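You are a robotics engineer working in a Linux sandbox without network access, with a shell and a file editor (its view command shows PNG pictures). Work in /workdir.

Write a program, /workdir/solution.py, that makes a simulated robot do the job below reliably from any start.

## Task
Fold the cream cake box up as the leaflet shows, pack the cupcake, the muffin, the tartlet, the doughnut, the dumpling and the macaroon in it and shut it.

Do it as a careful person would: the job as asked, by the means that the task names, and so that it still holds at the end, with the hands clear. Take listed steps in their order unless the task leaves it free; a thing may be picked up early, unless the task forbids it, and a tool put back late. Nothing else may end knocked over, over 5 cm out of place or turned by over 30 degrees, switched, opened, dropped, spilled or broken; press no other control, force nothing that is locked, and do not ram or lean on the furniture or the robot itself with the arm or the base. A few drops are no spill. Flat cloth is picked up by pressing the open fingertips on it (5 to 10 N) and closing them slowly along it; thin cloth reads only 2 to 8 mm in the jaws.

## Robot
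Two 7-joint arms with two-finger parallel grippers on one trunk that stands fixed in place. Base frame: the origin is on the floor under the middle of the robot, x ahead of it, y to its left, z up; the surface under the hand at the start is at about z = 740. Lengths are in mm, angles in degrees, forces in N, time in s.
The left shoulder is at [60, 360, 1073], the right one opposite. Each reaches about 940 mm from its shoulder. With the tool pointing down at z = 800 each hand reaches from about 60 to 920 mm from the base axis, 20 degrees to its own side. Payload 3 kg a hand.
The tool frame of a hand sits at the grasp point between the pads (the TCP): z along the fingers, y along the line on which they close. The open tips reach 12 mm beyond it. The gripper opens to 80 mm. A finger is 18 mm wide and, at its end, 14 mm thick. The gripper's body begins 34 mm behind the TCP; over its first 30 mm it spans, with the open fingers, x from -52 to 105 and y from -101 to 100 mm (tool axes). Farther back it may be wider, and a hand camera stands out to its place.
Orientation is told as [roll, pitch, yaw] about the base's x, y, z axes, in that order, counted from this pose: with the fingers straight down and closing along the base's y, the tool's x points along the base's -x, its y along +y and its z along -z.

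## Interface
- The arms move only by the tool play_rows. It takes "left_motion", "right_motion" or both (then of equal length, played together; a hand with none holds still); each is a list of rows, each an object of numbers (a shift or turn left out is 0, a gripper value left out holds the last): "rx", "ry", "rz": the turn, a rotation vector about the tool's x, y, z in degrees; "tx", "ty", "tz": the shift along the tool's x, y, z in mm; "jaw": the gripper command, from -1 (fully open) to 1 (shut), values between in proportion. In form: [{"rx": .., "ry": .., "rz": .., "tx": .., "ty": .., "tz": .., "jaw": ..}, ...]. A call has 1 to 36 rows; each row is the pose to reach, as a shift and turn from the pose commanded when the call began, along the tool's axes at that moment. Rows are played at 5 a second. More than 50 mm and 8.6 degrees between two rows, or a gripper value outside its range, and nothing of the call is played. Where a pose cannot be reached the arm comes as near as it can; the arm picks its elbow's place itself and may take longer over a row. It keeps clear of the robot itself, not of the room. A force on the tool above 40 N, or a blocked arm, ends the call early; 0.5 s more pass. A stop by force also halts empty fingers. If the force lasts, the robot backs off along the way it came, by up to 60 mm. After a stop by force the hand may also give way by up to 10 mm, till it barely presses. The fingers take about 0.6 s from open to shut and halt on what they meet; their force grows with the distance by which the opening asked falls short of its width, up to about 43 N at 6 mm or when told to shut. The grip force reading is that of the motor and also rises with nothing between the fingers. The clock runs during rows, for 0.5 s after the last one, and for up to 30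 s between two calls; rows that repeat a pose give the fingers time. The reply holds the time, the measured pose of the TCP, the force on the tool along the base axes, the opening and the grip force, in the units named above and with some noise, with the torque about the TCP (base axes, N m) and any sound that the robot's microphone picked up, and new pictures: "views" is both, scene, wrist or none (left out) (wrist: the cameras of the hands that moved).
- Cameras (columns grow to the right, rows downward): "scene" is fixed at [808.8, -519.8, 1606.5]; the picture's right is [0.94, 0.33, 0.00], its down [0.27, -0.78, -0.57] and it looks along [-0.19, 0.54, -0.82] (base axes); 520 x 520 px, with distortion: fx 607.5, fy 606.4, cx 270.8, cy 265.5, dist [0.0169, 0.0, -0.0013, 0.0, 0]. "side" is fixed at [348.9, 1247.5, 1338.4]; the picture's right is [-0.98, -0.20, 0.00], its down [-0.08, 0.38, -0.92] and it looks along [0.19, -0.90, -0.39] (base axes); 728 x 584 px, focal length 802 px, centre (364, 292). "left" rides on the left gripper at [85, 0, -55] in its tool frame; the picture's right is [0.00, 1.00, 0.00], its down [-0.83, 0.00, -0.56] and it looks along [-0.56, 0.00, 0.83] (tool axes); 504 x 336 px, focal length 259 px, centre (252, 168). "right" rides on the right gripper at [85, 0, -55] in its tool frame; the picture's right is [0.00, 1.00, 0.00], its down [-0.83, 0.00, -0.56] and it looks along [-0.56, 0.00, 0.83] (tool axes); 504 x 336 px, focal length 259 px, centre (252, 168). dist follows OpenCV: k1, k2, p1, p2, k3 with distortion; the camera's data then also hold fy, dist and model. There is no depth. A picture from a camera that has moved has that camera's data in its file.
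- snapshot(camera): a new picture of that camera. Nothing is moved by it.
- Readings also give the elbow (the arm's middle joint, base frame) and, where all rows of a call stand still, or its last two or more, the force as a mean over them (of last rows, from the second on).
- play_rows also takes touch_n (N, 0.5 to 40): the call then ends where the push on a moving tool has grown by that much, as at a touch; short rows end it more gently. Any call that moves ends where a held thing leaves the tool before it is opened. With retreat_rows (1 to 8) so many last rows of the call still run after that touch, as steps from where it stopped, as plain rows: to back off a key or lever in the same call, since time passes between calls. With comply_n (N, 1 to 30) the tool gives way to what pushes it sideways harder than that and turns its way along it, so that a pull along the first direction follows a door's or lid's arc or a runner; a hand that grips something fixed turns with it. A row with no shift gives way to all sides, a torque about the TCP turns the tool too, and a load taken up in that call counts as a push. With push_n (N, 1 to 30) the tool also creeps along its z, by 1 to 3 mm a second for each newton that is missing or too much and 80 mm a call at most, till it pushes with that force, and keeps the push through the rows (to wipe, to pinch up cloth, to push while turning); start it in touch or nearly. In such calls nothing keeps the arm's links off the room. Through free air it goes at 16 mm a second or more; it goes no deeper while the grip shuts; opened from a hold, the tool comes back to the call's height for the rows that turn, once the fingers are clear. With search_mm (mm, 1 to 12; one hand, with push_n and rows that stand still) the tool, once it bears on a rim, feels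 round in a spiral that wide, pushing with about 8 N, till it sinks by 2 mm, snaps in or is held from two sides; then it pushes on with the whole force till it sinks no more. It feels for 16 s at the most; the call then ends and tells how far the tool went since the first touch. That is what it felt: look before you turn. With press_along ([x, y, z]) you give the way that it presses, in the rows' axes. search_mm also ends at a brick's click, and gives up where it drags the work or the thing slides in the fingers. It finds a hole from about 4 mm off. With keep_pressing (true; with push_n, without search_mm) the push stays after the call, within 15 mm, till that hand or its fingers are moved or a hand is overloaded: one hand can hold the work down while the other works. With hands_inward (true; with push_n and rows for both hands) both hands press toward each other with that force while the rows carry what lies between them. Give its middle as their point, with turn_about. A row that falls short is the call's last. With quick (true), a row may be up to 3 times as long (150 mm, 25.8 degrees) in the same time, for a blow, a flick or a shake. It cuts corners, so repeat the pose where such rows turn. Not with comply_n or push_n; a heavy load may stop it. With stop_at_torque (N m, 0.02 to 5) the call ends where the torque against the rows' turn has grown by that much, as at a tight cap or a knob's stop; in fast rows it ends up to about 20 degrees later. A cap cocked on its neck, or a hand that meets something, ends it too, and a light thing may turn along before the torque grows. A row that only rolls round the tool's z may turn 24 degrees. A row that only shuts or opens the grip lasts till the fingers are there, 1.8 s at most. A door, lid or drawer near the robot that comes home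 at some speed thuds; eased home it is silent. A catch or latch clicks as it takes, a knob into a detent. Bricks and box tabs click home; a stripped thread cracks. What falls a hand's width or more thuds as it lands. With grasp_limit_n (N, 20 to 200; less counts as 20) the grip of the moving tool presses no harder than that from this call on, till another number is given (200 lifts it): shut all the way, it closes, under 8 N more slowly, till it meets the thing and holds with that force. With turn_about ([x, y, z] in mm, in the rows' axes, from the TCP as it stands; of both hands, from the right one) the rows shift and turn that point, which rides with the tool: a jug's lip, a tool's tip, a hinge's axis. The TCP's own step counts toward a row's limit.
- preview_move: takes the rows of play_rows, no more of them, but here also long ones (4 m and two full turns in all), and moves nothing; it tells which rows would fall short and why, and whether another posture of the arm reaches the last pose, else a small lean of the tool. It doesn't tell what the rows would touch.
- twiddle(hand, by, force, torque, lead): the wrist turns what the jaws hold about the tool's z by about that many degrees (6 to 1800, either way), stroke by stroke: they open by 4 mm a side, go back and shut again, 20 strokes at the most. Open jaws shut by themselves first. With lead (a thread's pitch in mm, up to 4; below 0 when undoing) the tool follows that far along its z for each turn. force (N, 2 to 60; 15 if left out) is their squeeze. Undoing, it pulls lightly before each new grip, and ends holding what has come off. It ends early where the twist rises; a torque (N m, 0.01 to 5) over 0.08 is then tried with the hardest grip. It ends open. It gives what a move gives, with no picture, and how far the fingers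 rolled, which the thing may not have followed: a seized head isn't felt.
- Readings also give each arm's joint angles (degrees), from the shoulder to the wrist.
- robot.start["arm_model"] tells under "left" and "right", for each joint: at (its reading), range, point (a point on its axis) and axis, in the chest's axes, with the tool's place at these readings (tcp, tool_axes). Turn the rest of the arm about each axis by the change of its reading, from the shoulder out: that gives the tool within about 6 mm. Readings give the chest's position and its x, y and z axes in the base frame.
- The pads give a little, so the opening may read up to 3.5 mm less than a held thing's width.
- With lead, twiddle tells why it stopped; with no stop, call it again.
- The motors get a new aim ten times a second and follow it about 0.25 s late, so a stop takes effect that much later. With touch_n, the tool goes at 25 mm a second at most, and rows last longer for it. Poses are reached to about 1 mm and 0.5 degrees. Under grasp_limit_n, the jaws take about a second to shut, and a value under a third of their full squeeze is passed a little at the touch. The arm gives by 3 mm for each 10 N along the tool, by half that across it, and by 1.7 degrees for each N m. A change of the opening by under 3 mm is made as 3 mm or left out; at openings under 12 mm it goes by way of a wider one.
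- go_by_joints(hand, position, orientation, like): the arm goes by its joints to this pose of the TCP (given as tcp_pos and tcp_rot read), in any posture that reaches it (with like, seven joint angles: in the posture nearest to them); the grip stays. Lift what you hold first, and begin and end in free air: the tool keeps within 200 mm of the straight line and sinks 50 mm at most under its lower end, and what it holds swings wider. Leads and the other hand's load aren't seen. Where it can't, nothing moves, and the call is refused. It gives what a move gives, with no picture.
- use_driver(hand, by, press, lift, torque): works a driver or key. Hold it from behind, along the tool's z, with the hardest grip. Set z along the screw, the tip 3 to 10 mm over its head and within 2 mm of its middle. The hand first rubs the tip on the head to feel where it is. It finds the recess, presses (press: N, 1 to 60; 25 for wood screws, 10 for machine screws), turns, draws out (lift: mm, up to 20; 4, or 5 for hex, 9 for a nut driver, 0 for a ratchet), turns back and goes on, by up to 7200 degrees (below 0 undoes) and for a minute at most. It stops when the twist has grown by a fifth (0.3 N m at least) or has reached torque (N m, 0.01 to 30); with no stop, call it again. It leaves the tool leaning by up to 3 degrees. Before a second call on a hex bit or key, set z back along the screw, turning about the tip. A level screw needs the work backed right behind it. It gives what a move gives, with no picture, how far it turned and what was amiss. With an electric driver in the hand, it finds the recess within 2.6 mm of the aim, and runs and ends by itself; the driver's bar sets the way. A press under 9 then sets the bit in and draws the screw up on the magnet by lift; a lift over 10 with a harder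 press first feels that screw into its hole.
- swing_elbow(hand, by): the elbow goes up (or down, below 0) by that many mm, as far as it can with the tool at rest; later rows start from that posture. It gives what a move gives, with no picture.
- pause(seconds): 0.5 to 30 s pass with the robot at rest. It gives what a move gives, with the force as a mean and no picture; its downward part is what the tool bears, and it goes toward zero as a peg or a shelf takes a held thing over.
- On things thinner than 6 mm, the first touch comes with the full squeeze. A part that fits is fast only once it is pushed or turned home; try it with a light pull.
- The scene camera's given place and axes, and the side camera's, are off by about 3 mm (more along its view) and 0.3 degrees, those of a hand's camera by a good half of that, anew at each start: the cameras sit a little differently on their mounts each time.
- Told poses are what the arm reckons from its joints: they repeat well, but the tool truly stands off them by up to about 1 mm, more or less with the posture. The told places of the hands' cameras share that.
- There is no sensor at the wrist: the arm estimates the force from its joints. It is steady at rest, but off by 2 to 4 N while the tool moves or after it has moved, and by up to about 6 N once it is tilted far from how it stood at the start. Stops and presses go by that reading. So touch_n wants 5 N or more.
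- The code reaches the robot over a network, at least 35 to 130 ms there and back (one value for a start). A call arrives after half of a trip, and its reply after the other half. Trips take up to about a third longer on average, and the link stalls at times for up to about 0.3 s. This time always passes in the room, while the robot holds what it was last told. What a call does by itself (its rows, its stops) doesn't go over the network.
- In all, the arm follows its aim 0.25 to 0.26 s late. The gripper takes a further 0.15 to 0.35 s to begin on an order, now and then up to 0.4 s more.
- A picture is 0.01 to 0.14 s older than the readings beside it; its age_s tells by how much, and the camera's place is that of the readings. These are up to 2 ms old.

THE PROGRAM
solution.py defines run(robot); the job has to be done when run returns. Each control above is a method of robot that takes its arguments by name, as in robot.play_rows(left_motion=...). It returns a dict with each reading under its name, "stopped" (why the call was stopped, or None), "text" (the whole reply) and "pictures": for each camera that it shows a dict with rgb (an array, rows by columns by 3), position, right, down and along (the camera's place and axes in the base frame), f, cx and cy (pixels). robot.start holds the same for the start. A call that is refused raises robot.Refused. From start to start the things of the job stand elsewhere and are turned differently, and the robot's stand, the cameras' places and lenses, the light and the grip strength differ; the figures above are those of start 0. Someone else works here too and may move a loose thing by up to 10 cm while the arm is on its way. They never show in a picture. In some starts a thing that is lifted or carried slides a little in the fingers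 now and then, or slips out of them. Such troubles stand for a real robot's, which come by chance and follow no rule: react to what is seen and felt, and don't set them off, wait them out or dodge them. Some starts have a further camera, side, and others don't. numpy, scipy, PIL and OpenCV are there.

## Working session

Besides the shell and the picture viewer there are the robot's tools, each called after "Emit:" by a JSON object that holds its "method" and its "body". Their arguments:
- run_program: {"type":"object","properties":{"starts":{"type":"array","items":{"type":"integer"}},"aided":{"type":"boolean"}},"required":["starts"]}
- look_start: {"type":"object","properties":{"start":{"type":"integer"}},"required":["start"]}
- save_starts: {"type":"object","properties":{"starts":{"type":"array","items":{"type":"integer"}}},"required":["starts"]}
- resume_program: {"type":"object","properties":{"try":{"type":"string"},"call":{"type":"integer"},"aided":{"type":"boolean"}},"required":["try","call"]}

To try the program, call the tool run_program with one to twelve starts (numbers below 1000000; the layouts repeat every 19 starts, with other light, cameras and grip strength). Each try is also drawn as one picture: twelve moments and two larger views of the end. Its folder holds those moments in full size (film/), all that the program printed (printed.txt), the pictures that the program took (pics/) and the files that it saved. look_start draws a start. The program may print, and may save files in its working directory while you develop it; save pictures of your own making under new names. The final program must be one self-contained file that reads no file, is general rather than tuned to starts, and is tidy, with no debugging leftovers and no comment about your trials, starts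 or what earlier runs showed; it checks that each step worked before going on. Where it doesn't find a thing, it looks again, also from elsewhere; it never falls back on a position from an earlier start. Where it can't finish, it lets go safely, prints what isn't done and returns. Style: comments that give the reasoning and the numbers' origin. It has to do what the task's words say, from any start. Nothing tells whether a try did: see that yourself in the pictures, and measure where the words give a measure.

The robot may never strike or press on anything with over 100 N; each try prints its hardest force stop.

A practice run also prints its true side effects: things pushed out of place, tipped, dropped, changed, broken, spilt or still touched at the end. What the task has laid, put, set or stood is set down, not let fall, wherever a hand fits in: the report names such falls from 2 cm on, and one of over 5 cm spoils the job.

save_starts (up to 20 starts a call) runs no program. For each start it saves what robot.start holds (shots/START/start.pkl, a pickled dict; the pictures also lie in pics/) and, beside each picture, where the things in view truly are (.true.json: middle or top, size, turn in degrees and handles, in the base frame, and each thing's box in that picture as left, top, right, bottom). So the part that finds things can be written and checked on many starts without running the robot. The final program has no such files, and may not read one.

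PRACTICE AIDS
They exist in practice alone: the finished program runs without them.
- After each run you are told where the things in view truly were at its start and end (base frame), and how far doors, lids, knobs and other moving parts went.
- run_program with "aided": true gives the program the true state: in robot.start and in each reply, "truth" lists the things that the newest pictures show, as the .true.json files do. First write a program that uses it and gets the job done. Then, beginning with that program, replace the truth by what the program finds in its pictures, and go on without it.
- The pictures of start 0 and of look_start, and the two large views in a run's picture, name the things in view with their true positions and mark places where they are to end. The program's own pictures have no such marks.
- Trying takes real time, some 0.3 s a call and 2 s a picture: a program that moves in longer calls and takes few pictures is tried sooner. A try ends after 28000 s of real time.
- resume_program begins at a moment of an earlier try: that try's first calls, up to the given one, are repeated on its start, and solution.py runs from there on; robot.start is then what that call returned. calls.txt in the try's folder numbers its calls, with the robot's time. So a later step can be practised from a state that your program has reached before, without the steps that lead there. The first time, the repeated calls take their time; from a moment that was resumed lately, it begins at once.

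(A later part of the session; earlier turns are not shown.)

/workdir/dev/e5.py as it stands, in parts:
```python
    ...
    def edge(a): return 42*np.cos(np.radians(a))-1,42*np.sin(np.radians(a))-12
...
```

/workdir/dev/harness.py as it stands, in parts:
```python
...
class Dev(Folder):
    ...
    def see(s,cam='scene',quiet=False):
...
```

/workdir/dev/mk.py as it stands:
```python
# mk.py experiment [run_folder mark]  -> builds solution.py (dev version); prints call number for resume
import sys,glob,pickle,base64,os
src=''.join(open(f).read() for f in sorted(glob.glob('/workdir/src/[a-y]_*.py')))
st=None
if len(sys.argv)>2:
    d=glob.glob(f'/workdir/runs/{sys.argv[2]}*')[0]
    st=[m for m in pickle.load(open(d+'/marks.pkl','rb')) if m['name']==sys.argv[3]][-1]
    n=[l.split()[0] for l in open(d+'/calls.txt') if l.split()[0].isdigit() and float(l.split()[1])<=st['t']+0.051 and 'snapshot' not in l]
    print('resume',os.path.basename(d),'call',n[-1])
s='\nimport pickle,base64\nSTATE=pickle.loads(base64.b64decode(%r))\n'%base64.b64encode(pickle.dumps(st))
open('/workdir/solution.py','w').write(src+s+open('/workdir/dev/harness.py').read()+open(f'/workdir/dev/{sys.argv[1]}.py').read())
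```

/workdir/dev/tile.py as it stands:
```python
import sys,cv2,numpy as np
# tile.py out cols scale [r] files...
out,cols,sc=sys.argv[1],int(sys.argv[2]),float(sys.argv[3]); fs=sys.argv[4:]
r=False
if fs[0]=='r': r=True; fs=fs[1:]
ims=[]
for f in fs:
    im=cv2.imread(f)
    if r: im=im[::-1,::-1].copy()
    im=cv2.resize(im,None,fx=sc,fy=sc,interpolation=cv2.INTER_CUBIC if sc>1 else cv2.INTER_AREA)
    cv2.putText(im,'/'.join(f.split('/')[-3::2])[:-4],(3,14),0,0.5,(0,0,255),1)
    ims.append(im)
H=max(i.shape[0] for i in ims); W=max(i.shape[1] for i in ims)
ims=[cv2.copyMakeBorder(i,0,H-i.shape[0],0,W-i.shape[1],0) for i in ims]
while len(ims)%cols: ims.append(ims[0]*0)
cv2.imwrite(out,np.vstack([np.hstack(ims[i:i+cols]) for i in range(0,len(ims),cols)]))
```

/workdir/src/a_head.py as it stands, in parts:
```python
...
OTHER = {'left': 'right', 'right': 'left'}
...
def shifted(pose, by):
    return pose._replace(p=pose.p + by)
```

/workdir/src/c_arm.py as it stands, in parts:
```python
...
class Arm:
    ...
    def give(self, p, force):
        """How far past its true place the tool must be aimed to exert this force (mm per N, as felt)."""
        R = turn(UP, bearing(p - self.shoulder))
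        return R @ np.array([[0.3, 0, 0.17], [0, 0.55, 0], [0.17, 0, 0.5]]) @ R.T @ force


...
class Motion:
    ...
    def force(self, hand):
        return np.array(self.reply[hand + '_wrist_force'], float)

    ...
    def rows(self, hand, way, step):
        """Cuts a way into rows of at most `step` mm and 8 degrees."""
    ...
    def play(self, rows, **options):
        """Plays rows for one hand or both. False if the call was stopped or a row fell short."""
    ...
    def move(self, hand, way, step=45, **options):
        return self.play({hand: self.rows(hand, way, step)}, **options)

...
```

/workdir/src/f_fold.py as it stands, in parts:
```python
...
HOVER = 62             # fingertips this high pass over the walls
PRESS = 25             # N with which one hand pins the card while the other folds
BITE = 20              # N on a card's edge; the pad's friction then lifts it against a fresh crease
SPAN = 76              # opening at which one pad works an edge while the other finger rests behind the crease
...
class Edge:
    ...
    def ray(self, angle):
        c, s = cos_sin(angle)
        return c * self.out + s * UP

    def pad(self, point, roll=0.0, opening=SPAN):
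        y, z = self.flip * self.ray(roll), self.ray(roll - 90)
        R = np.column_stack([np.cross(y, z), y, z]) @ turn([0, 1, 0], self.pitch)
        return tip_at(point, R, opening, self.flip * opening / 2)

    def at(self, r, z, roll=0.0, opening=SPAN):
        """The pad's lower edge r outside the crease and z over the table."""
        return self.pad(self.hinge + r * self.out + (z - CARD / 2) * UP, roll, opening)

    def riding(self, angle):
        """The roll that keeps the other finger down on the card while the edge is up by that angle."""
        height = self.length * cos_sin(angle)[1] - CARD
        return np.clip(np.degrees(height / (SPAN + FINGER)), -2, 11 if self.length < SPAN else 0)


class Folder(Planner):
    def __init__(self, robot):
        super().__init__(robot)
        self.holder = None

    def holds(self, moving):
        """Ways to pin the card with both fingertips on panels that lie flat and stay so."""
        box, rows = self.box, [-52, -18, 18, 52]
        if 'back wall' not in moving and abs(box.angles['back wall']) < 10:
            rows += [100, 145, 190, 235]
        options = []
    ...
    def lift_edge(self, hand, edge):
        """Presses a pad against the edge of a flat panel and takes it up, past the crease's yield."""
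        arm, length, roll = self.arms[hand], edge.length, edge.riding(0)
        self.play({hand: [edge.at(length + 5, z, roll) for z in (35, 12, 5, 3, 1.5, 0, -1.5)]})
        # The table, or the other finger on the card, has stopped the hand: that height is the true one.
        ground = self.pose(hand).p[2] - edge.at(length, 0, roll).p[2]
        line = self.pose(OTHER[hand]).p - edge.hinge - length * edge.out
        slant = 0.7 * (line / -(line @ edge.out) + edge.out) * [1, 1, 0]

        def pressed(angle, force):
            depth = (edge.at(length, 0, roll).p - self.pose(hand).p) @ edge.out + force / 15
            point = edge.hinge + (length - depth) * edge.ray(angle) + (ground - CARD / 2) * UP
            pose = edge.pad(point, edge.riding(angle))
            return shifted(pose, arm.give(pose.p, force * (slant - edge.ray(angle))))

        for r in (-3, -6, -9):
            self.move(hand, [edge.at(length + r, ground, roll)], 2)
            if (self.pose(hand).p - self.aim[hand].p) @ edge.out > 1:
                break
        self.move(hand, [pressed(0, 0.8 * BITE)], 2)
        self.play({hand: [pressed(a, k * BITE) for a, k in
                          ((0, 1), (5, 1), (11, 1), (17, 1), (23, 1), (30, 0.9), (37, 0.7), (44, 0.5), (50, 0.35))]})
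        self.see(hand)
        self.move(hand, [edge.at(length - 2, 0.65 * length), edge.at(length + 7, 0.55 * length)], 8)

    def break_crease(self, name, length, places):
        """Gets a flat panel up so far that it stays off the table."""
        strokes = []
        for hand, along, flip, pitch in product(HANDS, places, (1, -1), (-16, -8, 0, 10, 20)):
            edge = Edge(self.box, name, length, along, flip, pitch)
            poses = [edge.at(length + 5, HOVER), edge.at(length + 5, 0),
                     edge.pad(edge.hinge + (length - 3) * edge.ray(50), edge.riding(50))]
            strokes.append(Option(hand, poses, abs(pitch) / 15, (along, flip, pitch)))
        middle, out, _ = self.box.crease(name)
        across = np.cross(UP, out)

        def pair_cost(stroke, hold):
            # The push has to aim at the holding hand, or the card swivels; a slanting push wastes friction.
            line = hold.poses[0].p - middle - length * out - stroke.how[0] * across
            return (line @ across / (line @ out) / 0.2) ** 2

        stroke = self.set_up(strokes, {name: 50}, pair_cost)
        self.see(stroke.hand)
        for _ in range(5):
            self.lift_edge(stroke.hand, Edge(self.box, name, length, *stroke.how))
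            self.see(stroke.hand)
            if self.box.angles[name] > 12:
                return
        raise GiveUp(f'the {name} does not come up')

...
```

Emit:
{"method": "resume_program", "body": {"try": "033_start0", "call": 4, "aided": true}}

```text
start 0: the program crashed; ended at 48 s after 30 calls; force stops 0; side effects: order box is still touched; picture: runs/034_start0/film.png
truly, at the start (base frame, mm): cream cake box middle [572.0, 117.0, 741.0], turned 1.0 degrees; cupcake middle [590.0, -228.0, 754.0], turned -3.0 degrees; cream cake box inside top [572.0, 119.0, 743.0], turned 1.0 degrees; muffin middle [720.0, -254.0, 755.0], turned -153.0 degrees; tartlet middle [611.0, -96.0, 752.0], turned 5.0 degrees; doughnut middle [448.0, -168.0, 754.0], turned 89.0 degrees; dumpling middle [528.0, -154.0, 755.0], turned -11.0 degrees; macaroon middle [733.0, -76.0, 755.0], turned 81.0 degrees; cream cake box left side middle [452.0, 115.0, 741.0], turned to 0.0 degrees (shut 90.0, open 0.0); cream cake box back wall middle [570.0, 215.0, 741.0], turned to -0.0 degrees (shut 90.0, open 0.0); cream cake box left back ear middle [450.0, 212.0, 741.0], turned to 0.0 degrees (shut 90.0, open 0.0); cream cake box front wall middle [574.0, 19.0, 741.0], turned to -0.0 degrees (shut 90.0, open 0.0); cream cake box left front ear middle [454.0, 14.0, 741.0], turned to -0.0 degrees (shut 90.0, open 0.0); cream cake box lid middle [569.0, 308.0, 741.0], turned to 0.0 degrees (shut 90.0, open 0.0); cream cake box left lid wing middle [458.0, 309.0, 741.0], turned to 0.0 degrees (shut 90.0, open 0.0); cream cake box wall top middle [575.0, -6.0, 741.0], turned to -0.0 degrees (shut 90.0, open 0.0)
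truly, at the end (base frame, mm): cream cake box middle [548.0, 114.0, 741.0], turned -1.0 degrees; cupcake middle [590.0, -228.0, 754.0], turned -3.0 degrees; cream cake box inside top [548.0, 116.0, 743.0], turned -1.0 degrees; muffin middle [720.0, -254.0, 755.0], turned -153.0 degrees; tartlet middle [611.0, -96.0, 752.0], turned 5.0 degrees; doughnut middle [448.0, -168.0, 754.0], turned 89.0 degrees; dumpling middle [528.0, -154.0, 755.0], turned -11.0 degrees; macaroon middle [733.0, -76.0, 755.0], turned 81.0 degrees; cream cake box right side middle [669.0, 112.0, 742.0], turned to 0.0 degrees (shut 90.0, open 0.0); cream cake box left back ear middle [429.0, 213.0, 742.0], turned to 0.0 degrees (shut 90.0, open 0.0); cream cake box right front ear middle [667.0, 12.0, 742.0], turned to 0.0 degrees (shut 90.0, open 0.0); cream cake box front wall middle [547.0, 16.0, 742.0], turned to 0.0 degrees (shut 90.0, open 0.0); cream cake box left lid wing middle [440.0, 310.0, 742.0], turned to 0.0 degrees (shut 90.0, open 0.0); cream cake box wall top middle [546.0, -9.0, 742.0], turned to -0.0 degrees (shut 90.0, open 0.0); cream cake box left side middle [427.0, 116.0, 742.0], turned to 1.2 degrees (shut 90.0, open 0.0); cream cake box inner wall middle [546.0, -33.0, 742.0], turned to -0.0 degrees (shut 90.0, open 0.0)
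truly, parts that move: cream cake box left side turns from 90 (shut) to 0 (open) degrees: 0 at the start, 0 to 1.3 on the way, 1.2 at the end; cream cake box back wall turns from 90 (shut) to 0 (open) degrees: -0 at the start, -0 to -0 on the way, 0 at the end; cream cake box left back ear turns from 90 (shut) to 0 (open) degrees: 0 at the start, 0 to 0 on the way, 0 at the end; cream cake box front wall turns from 90 (shut) to 0 (open) degrees: -0 at the start, -0 to -0 on the way, 0 at the end; cream cake box left front ear turns from 90 (shut) to 0 (open) degrees: -0 at the start, -0 to -0 on the way, 0 at the end; cream cake box lid turns from 90 (shut) to 0 (open) degrees: 0 at the start, 0 to 0 on the way, 0 at the end; cream cake box left lid wing turns from 90 (shut) to 0 (open) degrees: 0 at the start, 0 to 0 on the way, 0 at the end; cream cake box wall top turns from 90 (shut) to 0 (open) degrees: -0 at the start, -0 to -0 on the way, -0 at the end
1.8 19.7] T [ 1. -2.  1.] w 0.0 | oF [ 1.6 -0.  -0.1]
   SEE left {} [[565.0, 115.0, 741.0], 1.0, 0] 10
  r 23.0 [ 72.1 -53.1  16.9] e [ 6.5 -0.8 11.8] F [ 8.4  1.4 20.6] T [0. 0. 2.] w 0.0 | oF [ 1.5 -0.   0.1]
   SEE left {} [[559.0, 115.0, 741.0], 0.0, 0] 10
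against stop
  r 26.2 [ 73.2 -52.8  17.1] e [ 8.8 -1.6 12. ] F [12.5  1.5 18.7] T [ 2. -2.  1.] w 0.0 | oF [-3.8  1.8  3.7]
   SEE left {} [[555.0, 115.0, 741.0], 0.0, 0] 10
  r 27.6 [ 70.3 -53.7  17.3] e [ 9.9 -2.3 12.2] F [14.3  0.8 20. ] T [ 0. -2.  1.] w 0.0 | oF [-5.3  1.9  3.6]
   SEE left {} [[554.0, 114.0, 741.0], 0.0, 0] 10
  r 29.1 [ 63.1 -52.9  17.2] e [ 9.7 -2.4 12.1] F [14.8 -2.4 19.3] T [ 2. -2.  2.] w 0.0 | oF [-5.7  2.1  3.8]
   SEE left {} [[554.0, 114.0, 741.0], 0.0, 0] 10
  r 30.5 [ 55.2 -52.8  17.2] e [ 9.8 -2.1 12.1] F [13.9 -1.2 19.6] T [ 1. -3.  3.] w 0.0 | oF [-6.5  2.5  4.2]
   SEE left {} [[553.0, 114.0, 741.0], 0.0, 0] 10
   SEE left {'left side': 1.3} [[550.0, 114.0, 742.0], 0.0, 0] 10
vertical
  r 41.0 [ 69.5 -30.5  14. ] e [ 2.8  2.1 11.7] F [-1.8 -2.  23.5] T [1. 1. 0.] w 0.0 | oF [0.8 1.7 0.8]
  r 42.1 [ 72.7 -29.6  13.9] e [ 0.   2.9 11.6] F [-8.4 -1.9 24.6] T [-0.  0.  0.] w 0.0 | oF [0.9 1.6 0.6]
   SEE left {} [[553.0, 115.0, 741.0], 0.0, 0] 10
  r 43.3 [ 74.9 -30.5  14.1] e [-0.8  2.9 11.8] F [-9.8 -0.2 24. ] T [-0. -2.  2.] w 0.0 | oF [0.7 1.6 0.6]
   SEE left {} [[558.0, 116.0, 741.0], 0.0, 0] 10
  r 44.5 [ 76.1 -30.9  13.9] e [-0.6  3.4 11.6] F [-9.6 -0.6 23.4] T [ 2. -0.  0.] w 0.0 | oF [0.7 1.6 0.8]
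   SEE left {} [[564.0, 116.0, 741.0], 0.0, 0] 10
  r 46.3 [ 64.9 -33.1  13.9] e [ 6.2  1.4 11.6] F [ 8.1 -0.1 19.1] T [1. 3. 1.] w 0.0 | oF [1.  1.8 0.5]
   SEE left {} [[559.0, 114.0, 741.0], -1.0, 0] 10
  r 48.1 [ 58.1 -30.7  14. ] e [ 5.9  1.1 11.7] F [ 7.5 -1.1 19. ] T [1. 0. 1.] w 0.0 | oF [1.6 1.6 0. ]
   SEE left {} [[548.0, 114.0, 741.0], -1.0, 0] 10
Traceback (most recent call last):
  File "solution.py", line 737, in run
    e=Edge(d.box,'left side',42,0,-1,-10); d.travel('left',e.at(45,50,-3),False)
                                           ~~~~~~~~^^^^^^^^^^^^^^^^^^^^^^^^^^^^^
  File "solution.py", line 456, in travel
    raise GiveUp(f'there is no free way for the {hand} hand')
<run_path>.GiveUp: there is no free way for the left hand
```

```bash
cd /workdir
python3 - <<'EOF'
p='/workdir/src/f_fold.py'; s=open(p).read()
a=s.index("        line = self.pose(OTHER[hand]).p - edge.hinge"); b=s.index("    def break_crease")
s=s[:a]+'''        for r in (-2, -5, -8):
            self.move(hand, [edge.at(length + r, ground, roll)], 2)
            if (self.pose(hand).p - self.aim[hand].p) @ edge.out > 1:
                break
        # Both arms are springy, so they lean toward each other until the force is there.
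        holder, pinned = OTHER[hand], self.aim[OTHER[hand]]
        line = (pinned.p - edge.hinge - length * edge.out) * [1, 1, 0]
        line /= -line @ edge.out
        for _ in range(4):
            missing = BITE - self.force(hand) @ edge.out
            if missing < 2.5:
                break
            goals = {h: shifted(self.aim[h], self.arms[h].give(self.aim[h].p, f) + 0.1 * f)
                     for h, f in ((hand, missing * line), (holder, -missing * line))}
            self.play({h: self.rows(h, [goal], 2.5) for h, goal in goals.items()})
        lean = self.aim[hand].p - edge.rising(0).p
        way = []
        for angle, share in ((5, 1), (11, 1), (17, 1), (23, 1), (30, 0.9), (37, 0.7), (44, 0.5), (50, 0.3)):
            pose = shifted(edge.rising(angle), lean)
            change = BITE * (share * (line + edge.out - edge.ray(angle)) - line)
            way.append(shifted(pose, arm.give(pose.p, change)))
        self.play({hand: way, holder: [self.aim[holder]] * 5 + self.rows(holder, [pinned], 4)})
        self.see(hand)
        self.move(hand, [edge.at(length - 2, 0.65 * length), edge.at(length + 9, 0.55 * length)], 8)

'''+s[b:]
s=s.replace('''

class Folder''','''
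    def rising(self, angle):
        return self.pad(self.hinge + self.length * self.ray(angle), self.riding(angle))


class Folder''').replace("else 0)\n\n\n    def rising","else 0)\n\n    def rising")
s=s.replace("""edge.at(length + 5, 0),
                     edge.pad(edge.hinge + (length - 3) * edge.ray(50), edge.riding(50))]""","edge.at(length + 5, 0), edge.rising(50)]")
s=s.replace("PRESS = 25","PRESS = 28").replace("BITE = 20","BITE = 21")
open(p,'w').write(s)
EOF
python3 dev/mk.py x1
```

```text
(no output)
```

Emit:
{"method": "run_program", "body": {"starts": [0], "aided": true}}

```text
start 0: the program ran to its end; ended at 234 s after 97 calls; force stops 1, the hardest at 47 N; side effects: order box is still touched; picture: runs/035_start0/film.png
truly, at the start (base frame, mm): cream cake box middle [572.0, 117.0, 741.0], turned 1.0 degrees; cupcake middle [590.0, -228.0, 754.0], turned -3.0 degrees; cream cake box inside top [572.0, 119.0, 743.0], turned 1.0 degrees; muffin middle [720.0, -254.0, 755.0], turned -153.0 degrees; tartlet middle [611.0, -96.0, 752.0], turned 5.0 degrees; doughnut middle [448.0, -168.0, 754.0], turned 89.0 degrees; dumpling middle [528.0, -154.0, 755.0], turned -11.0 degrees; macaroon middle [733.0, -76.0, 755.0], turned 81.0 degrees; cream cake box left side middle [452.0, 115.0, 741.0], turned to 0.0 degrees (shut 90.0, open 0.0); cream cake box back wall middle [570.0, 215.0, 741.0], turned to -0.0 degrees (shut 90.0, open 0.0); cream cake box left back ear middle [450.0, 212.0, 741.0], turned to 0.0 degrees (shut 90.0, open 0.0); cream cake box front wall middle [574.0, 19.0, 741.0], turned to -0.0 degrees (shut 90.0, open 0.0); cream cake box left front ear middle [454.0, 14.0, 741.0], turned to -0.0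 degrees (shut 90.0, open 0.0); cream cake box lid middle [569.0, 308.0, 741.0], turned to 0.0 degrees (shut 90.0, open 0.0); cream cake box left lid wing middle [458.0, 309.0, 741.0], turned to 0.0 degrees (shut 90.0, open 0.0); cream cake box wall top middle [575.0, -6.0, 741.0], turned to -0.0 degrees (shut 90.0, open 0.0)
truly, at the end (base frame, mm): cream cake box middle [571.0, 145.0, 741.0], turned 3.0 degrees; cupcake middle [590.0, -228.0, 754.0], turned -3.0 degrees; cream cake box inside top [571.0, 147.0, 743.0], turned 3.0 degrees; muffin middle [720.0, -254.0, 755.0], turned -153.0 degrees; tartlet middle [611.0, -96.0, 752.0], turned 5.0 degrees; doughnut middle [448.0, -168.0, 754.0], turned 89.0 degrees; dumpling middle [528.0, -154.0, 755.0], turned -11.0 degrees; macaroon middle [733.0, -76.0, 755.0], turned 81.0 degrees; cream cake box right front ear middle [669.0, 54.0, 766.0], turned to 30.0 degrees (shut 90.0, open 0.0); cream cake box left back ear middle [485.0, 219.0, 768.0], turned to 75.2 degrees (shut 90.0, open 0.0); cream cake box right side middle [677.0, 152.0, 762.0], turned to 72.0 degrees (shut 90.0, open 0.0); cream cake box front wall middle [577.0, 47.0, 742.0], turned to 0.0 degrees (shut 90.0, open 0.0); cream cake box wall top middle [579.0, 22.0, 742.0], turned to 1.1 degrees (shut 90.0, open 0.0); cream cake box inner wall middle [580.0, -2.0, 743.0], turned to 1.3 degrees (shut 90.0, open 0.0); cream cake box back wall middle [565.0, 243.0, 741.0], turned to 0.0 degrees (shut 90.0, open 0.0); cream cake box left side middle [467.0, 139.0, 763.0], turned to 76.0 degrees (shut 90.0, open 0.0)
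truly, parts that move: cream cake box left side turns from 90 (shut) to 0 (open) degrees: 0 at the start, 0 to 134.8 on the way, 76 at the end; cream cake box back wall turns from 90 (shut) to 0 (open) degrees: -0 at the start, -0.1 to 0.1 on the way, 0 at the end; cream cake box left back ear turns from 90 (shut) to 0 (open) degrees: 0 at the start, -1.1 to 132.4 on the way, 75.2 at the end; cream cake box front wall turns from 90 (shut) to 0 (open) degrees: -0 at the start, -0 to 0.3 on the way, 0 at the end; cream cake box left front ear turns from 90 (shut) to 0 (open) degrees: -0 at the start, -1.1 to 160.2 on the way, 92.4 at the end; cream cake box lid turns from 90 (shut) to 0 (open) degrees: 0 at the start, 0 to 0.1 on the way, 0 at the end; cream cake box left lid wing turns from 90 (shut) to 0 (open) degrees: 0 at the start, 0 to 0.4 on the way, 0.4 at the end; cream cake box wall top turns from 90 (shut) to 0 (open) degrees: -0 at the start, -0 to 1.1 on the way, 1.1 at the end
.5]
   SEE left {} [[575.0, 117.0, 741.0], -1.0, 0] 10
  l 118.7 [-86.5  25.5  37.2] e [-0.8  0.5  0.6] F [-4.8  0.4  4.7] T [0. 1. 1.] w 0.0 | oF [ 1.7  2.2 24.3]
   SEE left {'left side': 134.6, 'left back ear': -0.6, 'left front ear': -0.6} [[575.0, 117.0, 741.0], -1.0, 0] 10
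   SEE left {'left side': 78.1, 'left back ear': -1.1, 'left front ear': -1.1} [[575.0, 117.0, 741.0], -1.0, 0] 10
# left side 126.3 real 207
  PAIR ('right', 135, 0) [] hold ('left', 0, 0) (-80, 145) 5.8 s
  l 142.9 [-79.8 144.   15.1] e [ 4.8 -1.9 14.3] F [-1.   1.8 33.2] T [ 1. -1. -2.] w 0.0 | oF [-0.1 -1.   1. ]
   SEE right {} [[575.0, 116.0, 742.0], -1.0, 0] 10
  r 150.8 [-71.6 -56.4  34. ] e [ 0.8 -0.9  0.1] F [ 2.7 -3.7  2.9] T [ 4. -2. -1.] w 0.0 | oF [-0.8 14.  34.7]
   SEE right {'left front ear': 157.6, 'left side': 53.3, 'wall top': 1.1} [[589.0, 131.0, 742.0], 5.0, 0] 10
   SEE right {'left front ear': 92.6, 'left side': 62.6} [[589.0, 130.0, 742.0], 5.0, 0] 10
# left front 158.1 real 259
  PAIR ('right', 135, 0) [] hold ('left', -6, 0) (-80, 145) 4.7 s
   SEE right {} [[589.0, 130.0, 742.0], 5.0, 0] 10
  r 168.8 [ 77.6 -90.4  38.2] e [  7.5 -31.6   4.6] F [ 0.2 -0.9  3.1] T [ 1. -1.  1.] w 0.0 | oF [0.5 1.1 0. ]
  TXT ['stopped in row 12 (left hand): the force on the tool passed its limit at 47 N (the readings are from after the stop); the commanded pose is now the measured one']
   SEE right {'right front ear': 36.4, 'right side': 78.0} [[571.0, 147.0, 742.0], 4.0, 0] 10
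   SEE right {'right front ear': 30.0, 'inner wall': 1.3} [[571.0, 147.0, 742.0], 4.0, 0] 10
# right front 175.9 real 296
  PAIR ('left', -90, -12) [] hold ('right', 60, -17) (0, -52) 2.9 s
  r 190.9 [  2.4 -50.1  16.6] e [ 3.8  0.6 13.8] F [ 0.9  1.7 26.7] T [-1. -1.  1.] w 0.0 | oF [-1.5  0.9  1. ]
   SEE left {'right side': 74.5} [[571.0, 147.0, 741.0], 3.0, 0] 10
   SEE left {'right back ear': 132.5, 'right side': 77.3} [[571.0, 147.0, 741.0], 3.0, 0] 10
   SEE left {'right back ear': 75.2, 'right side': 72.0} [[571.0, 147.0, 741.0], 3.0, 0] 10
# right back 204.3 real 338
  PAIR ('left', -90, 0) [] hold ('right', 120, 0) (62, -52) 6.4 s
  r 220.6 [ 62.1 -54.2  14.6] e [ 4.   0.5 13.8] F [ 0.6  0.3 27.5] T [3. 0. 2.] w 0.0 | oF [0.2 0.1 1.2]
   SEE left {} [[571.0, 145.0, 741.0], 3.0, 0] 10
   SEE left {'left back ear': 132.3, 'left side': 81.5} [[571.0, 145.0, 741.0], 3.0, 0] 10
   SEE left {'left back ear': 75.2, 'left side': 76.0} [[571.0, 145.0, 741.0], 3.0, 0] 10
# left back 233.8 real 388
```

```bash
cd /workdir && cut -c1-150 runs/035*/printed.txt | head -60
```

```text
   SEE scene {} [[572.0, 117.0, 741.0], 1.0, 0] 10
  PAIR ('left', -90, 0) [-50, -1, 0] hold ('right', 150, -17) (80, -18) 6.7 s
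  r 17.4 [ 75.4 -15.9  16.6] e [ 3.4  2.5 13.8] F [-1.3 -0.6 28.1] T [ 2. -2.  0.] w 0.0 | oF [-1.7 -0.6  0.5]
   SEE left {} [[572.0, 117.0, 741.0], 1.0, 0] 10
  l 23.8 [-108.8   49.4   14. ] e [-0.4 -0.6  2.3] F [-1.3  2.5  6. ] T [ 0. -2.  2.] w 76.2 | oF [-1.2 -0.3 27.9]
  l 25.2 [-103.2   49.8   14. ] e [-1.9 -0.2  0. ] F [-6.8  2.3  1.3] T [ 1. -3. -1.] w 76.5 | oF [-1.2 -0.4 27.5]
  l 26.5 [-102.    50.    14.7] e [-6.6  1.3 -1.8] F [-17.2   6.7   1.4] T [-1. -0. -3.] w 77.4 | oF [14.2 -2.2 25.3]
  r 26.5 [ 75.3 -15.9  16.5] e [10.9 -1.7 15.1] F [14.2 -2.2 25.3] T [ 1. -4.  0.] w 0.0 | oF [-17.2   6.7   1.4]
  l 27.3 [-101.8   50.1   14.9] e [-8.   1.8 -2.3] F [-17.7   5.8  -0.1] T [-0. -0. -3.] w 77.8 | oF [16.5 -3.8 26.6]
  r 27.3 [ 74.2 -16.   16.7] e [11.8 -3.  15.7] F [16.5 -3.8 26.6] T [-0. -4.  0.] w 0.0 | oF [-17.7   5.8  -0.1]
  l 28.0 [-101.5   50.1   14.9] e [-9.1  2.1 -2.9] F [-21.4   8.    0.2] T [-0. -0. -3.] w 78.4 | oF [16.6 -5.5 26.8]
  r 28.0 [ 73.3 -15.7  16.5] e [12.7 -3.6 15.8] F [16.6 -5.5 26.8] T [-0. -4.  1.] w 0.0 | oF [-21.4   8.    0.2]
  r 30.4 [ 72.2 -15.4  16.5] e [ 0.2  3.1 13.7] F [-9.7 -1.8 29.7] T [ 1.  1. -1.] w 0.0 | oF [0.  1.9 0.8]
   SEE left {'left side': 7.4} [[572.0, 117.0, 741.0], 1.0, 0] 10
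   SEE left {} [[572.0, 117.0, 741.0], 1.0, 0] 10
  l 34.0 [-108.8   49.9   14. ] e [-0.5 -0.1  2.3] F [-1.2  1.6  5.9] T [ 0. -2.  1.] w 76.2 | oF [-8.4 -1.8 29.3]
  l 36.9 [-100.6   49.5   16. ] e [-7.3  1.3 -1.4] F [-15.5   6.9   1.8] T [-0.  2. -2.] w 77.8 | oF [14.2 -4.3 27.6]
  r 36.9 [ 73.  -15.4  16.5] e [11.4 -2.8 15.7] F [14.2 -4.3 27.6] T [ 0. -3.  1.] w 0.0 | oF [-15.5   6.9   1.8]
  l 37.8 [-99.3  49.4  16.7] e [-8.3  1.8 -1.7] F [-21.    6.6   2.2] T [-1.  1. -2.] w 78.4 | oF [18.1 -6.3 28. ]
  r 37.8 [ 71.1 -14.7  16.8] e [12.3 -3.8 16.5] F [18.1 -6.3 28. ] T [ 0. -4.  0.] w 0.0 | oF [-21.    6.6   2.2]
  l 40.2 [-81.6  48.6  36.2] e [-1.5 -0.1 -0.4] F [-5.   1.7 -1.3] T [-1. -3.  0.] w 76.5 | oF [-5.   0.6 28.4]
  r 40.2 [ 73.5 -15.7  16.5] e [ 1.5  2.8 13.7] F [-5.   0.6 28.4] T [ 3. -1. -1.] w 0.0 | oF [-5.   1.7 -1.3]
   SEE left {'left side': 53.1} [[576.0, 118.0, 741.0], 0.0, 0] 10
   SEE left {'left side': 24.3} [[576.0, 118.0, 741.0], 0.0, 0] 10
# left break 41.9 real 65
  PAIR ('right', 90, 0) [0, -1, 0] hold ('left', -30, -17) (-80, 52) 6.1 s
  l 55.2 [-75.7  49.4  16.9] e [ 4.5 -2.1 14.1] F [ 2.   0.3 33.1] T [ 1. -2.  2.] w 0.0 | oF [-0.4  1.7  0.8]
   SEE right {} [[577.0, 118.0, 741.0], 0.0, 0] 10
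  r 61.5 [102.6  -0.9  13.5] e [ 1.2 -0.9  0.6] F [4.7 1.3 2.2] T [ 1. -0. -1.] w 76.8 | oF [ 0.9  0.4 33.5]
  r 62.9 [101.2  -1.   13.8] e [ 8.3 -5.1  2.7] F [17.4 -4.4  1.8] T [-1. -2. -2.] w 78.4 | oF [-15.    2.2  31.2]
  l 62.9 [-76.9  49.3  16.8] e [-2.6 -1.4 11.2] F [-15.    2.2  31.2] T [0. 2. 2.] w 0.0 | oF [17.4 -4.4  1.8]
  r 63.6 [100.5  -1.4  14.4] e [ 9.5 -6.4  3.7] F [22.6 -4.3  0.9] T [-1. -4. -3.] w 79.0 | oF [-17.6   1.7  32.4]
  l 63.6 [-77.   49.3  16.8] e [-4.2 -1.2 10.6] F [-17.6   1.7  32.4] T [-0.  2.  2.] w 0.0 | oF [22.6 -4.3  0.9]
  l 65.9 [-77.4  49.4  17. ] e [ 3.8 -2.1 14.2] F [-0.4  1.3 33.5] T [-2. -1. -0.] w 0.0 | oF [ 0.9 -0.1  1.2]
   SEE right {'right side': 13.1} [[576.0, 117.0, 741.0], 0.0, 0] 10
   SEE right {} [[576.0, 117.0, 741.0], 0.0, 0] 10
# right break 67.5 real 107
  PAIR ('right', 90, -12) ['right side', 42, -25] hold ('left', -30, -17) (-80, 52) 6.3 s
   SEE right {} [[576.0, 117.0, 741.0], 0.0, 0] 10
  r 80.5 [ 91.1 -24.7  40.6] e [0.1 0.3 2.4] F [1.3 0.5 6.3] T [ 1. -1.  2.] w 0.0 | oF [-2.2  1.1 34.2]
   SEE right {'right side': 128.6} [[575.0, 117.0, 741.0], -1.0, 0] 10
   SEE right {'right side': 74.4} [[575.0, 117.0, 741.0], -1.0, 0] 10
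# right side 88.0 real 141
  PAIR ('left', 0, 0) ['left side', 42, -25] hold ('right', 120, 0) (80, -18) 12.4 s
  r 111.2 [ 80.1 -18.6  14.6] e [ 3.9  2.4 13.8] F [-1.2  0.3 24.8] T [ 2. -1.  1.] w 0.0 | oF [-1.4  1.1  0.5]
   SEE left {} [[575.0, 117.0, 741.0], -1.0, 0] 10
  l 118.7 [-86.5  25.5  37.2] e [-0.8  0.5  0.6] F [-4.8  0.4  4.7] T [0. 1. 1.] w 0.0 | oF [ 1.7  2.2 24.3]
   SEE left {'left side': 134.6, 'left back ear': -0.6, 'left front ear': -0.6} [[575.0, 117.0, 741.0], -1.0, 0] 10
   SEE left {'left side': 78.1, 'left back ear': -1.1, 'left front ear': -1.1} [[575.0, 117.0, 741.0], -1.0, 0] 10
# left side 126.3 real 207
  PAIR ('right', 135, 0) [] hold ('left', 0, 0) (-80, 145) 5.8 s
  l 142.9 [-79.8 144.   15.1] e [ 4.8 -1.9 14.3] F [-1.   1.8 33.2] T [ 1. -1. -2.] w 0.0 | oF [-0.1 -1.   1. ]
   SEE right {} [[575.0, 116.0, 742.0], -1.0, 0] 10
  r 150.8 [-71.6 -56.4  34. ] e [ 0.8 -0.9  0.1] F [ 2.7 -3.7  2.9] T [ 4. -2. -1.] w 0.0 | oF [-0.8 14.  34.7]
   SEE right {'left front ear': 157.6, 'left side': 53.3, 'wall top': 1.1} [[589.0, 131.0, 742.0], 5.0, 0] 10
   SEE right {'left front ear': 92.6, 'left side': 62.6} [[589.0, 130.0, 742.0], 5.0, 0] 10
# left front 158.1 real 259
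  PAIR ('right', 135, 0) [] hold ('left', -6, 0) (-80, 145) 4.7 s
   SEE right {} [[589.0, 130.0, 742.0], 5.0, 0] 10
  r 168.8 [ 77.6 -90.4  38.2] e [  7.5 -31.6   4.6] F [ 0.2 -0.9  3.1] T [ 1. -1.  1.] w 0.0 | oF [0.5 1.1 0. ]
```

```bash
cd /workdir && ls runs/035*/pics/*.png | tail -14; python3 dev/tile.py dev/a.png 3 1.1 $(ls runs/035*/pics/*right.png | tail -6)
```

```text
runs/035_start0/pics/064_left.png
runs/035_start0/pics/068_left.png
runs/035_start0/pics/076_right.png
runs/035_start0/pics/080_right.png
runs/035_start0/pics/083_right.png
runs/035_start0/pics/086_right.png
runs/035_start0/pics/089_right.png
runs/035_start0/pics/093_right.png
runs/035_start0/pics/100_left.png
runs/035_start0/pics/104_left.png
runs/035_start0/pics/107_left.png
runs/035_start0/pics/114_left.png
runs/035_start0/pics/118_left.png
runs/035_start0/pics/121_left.png
```

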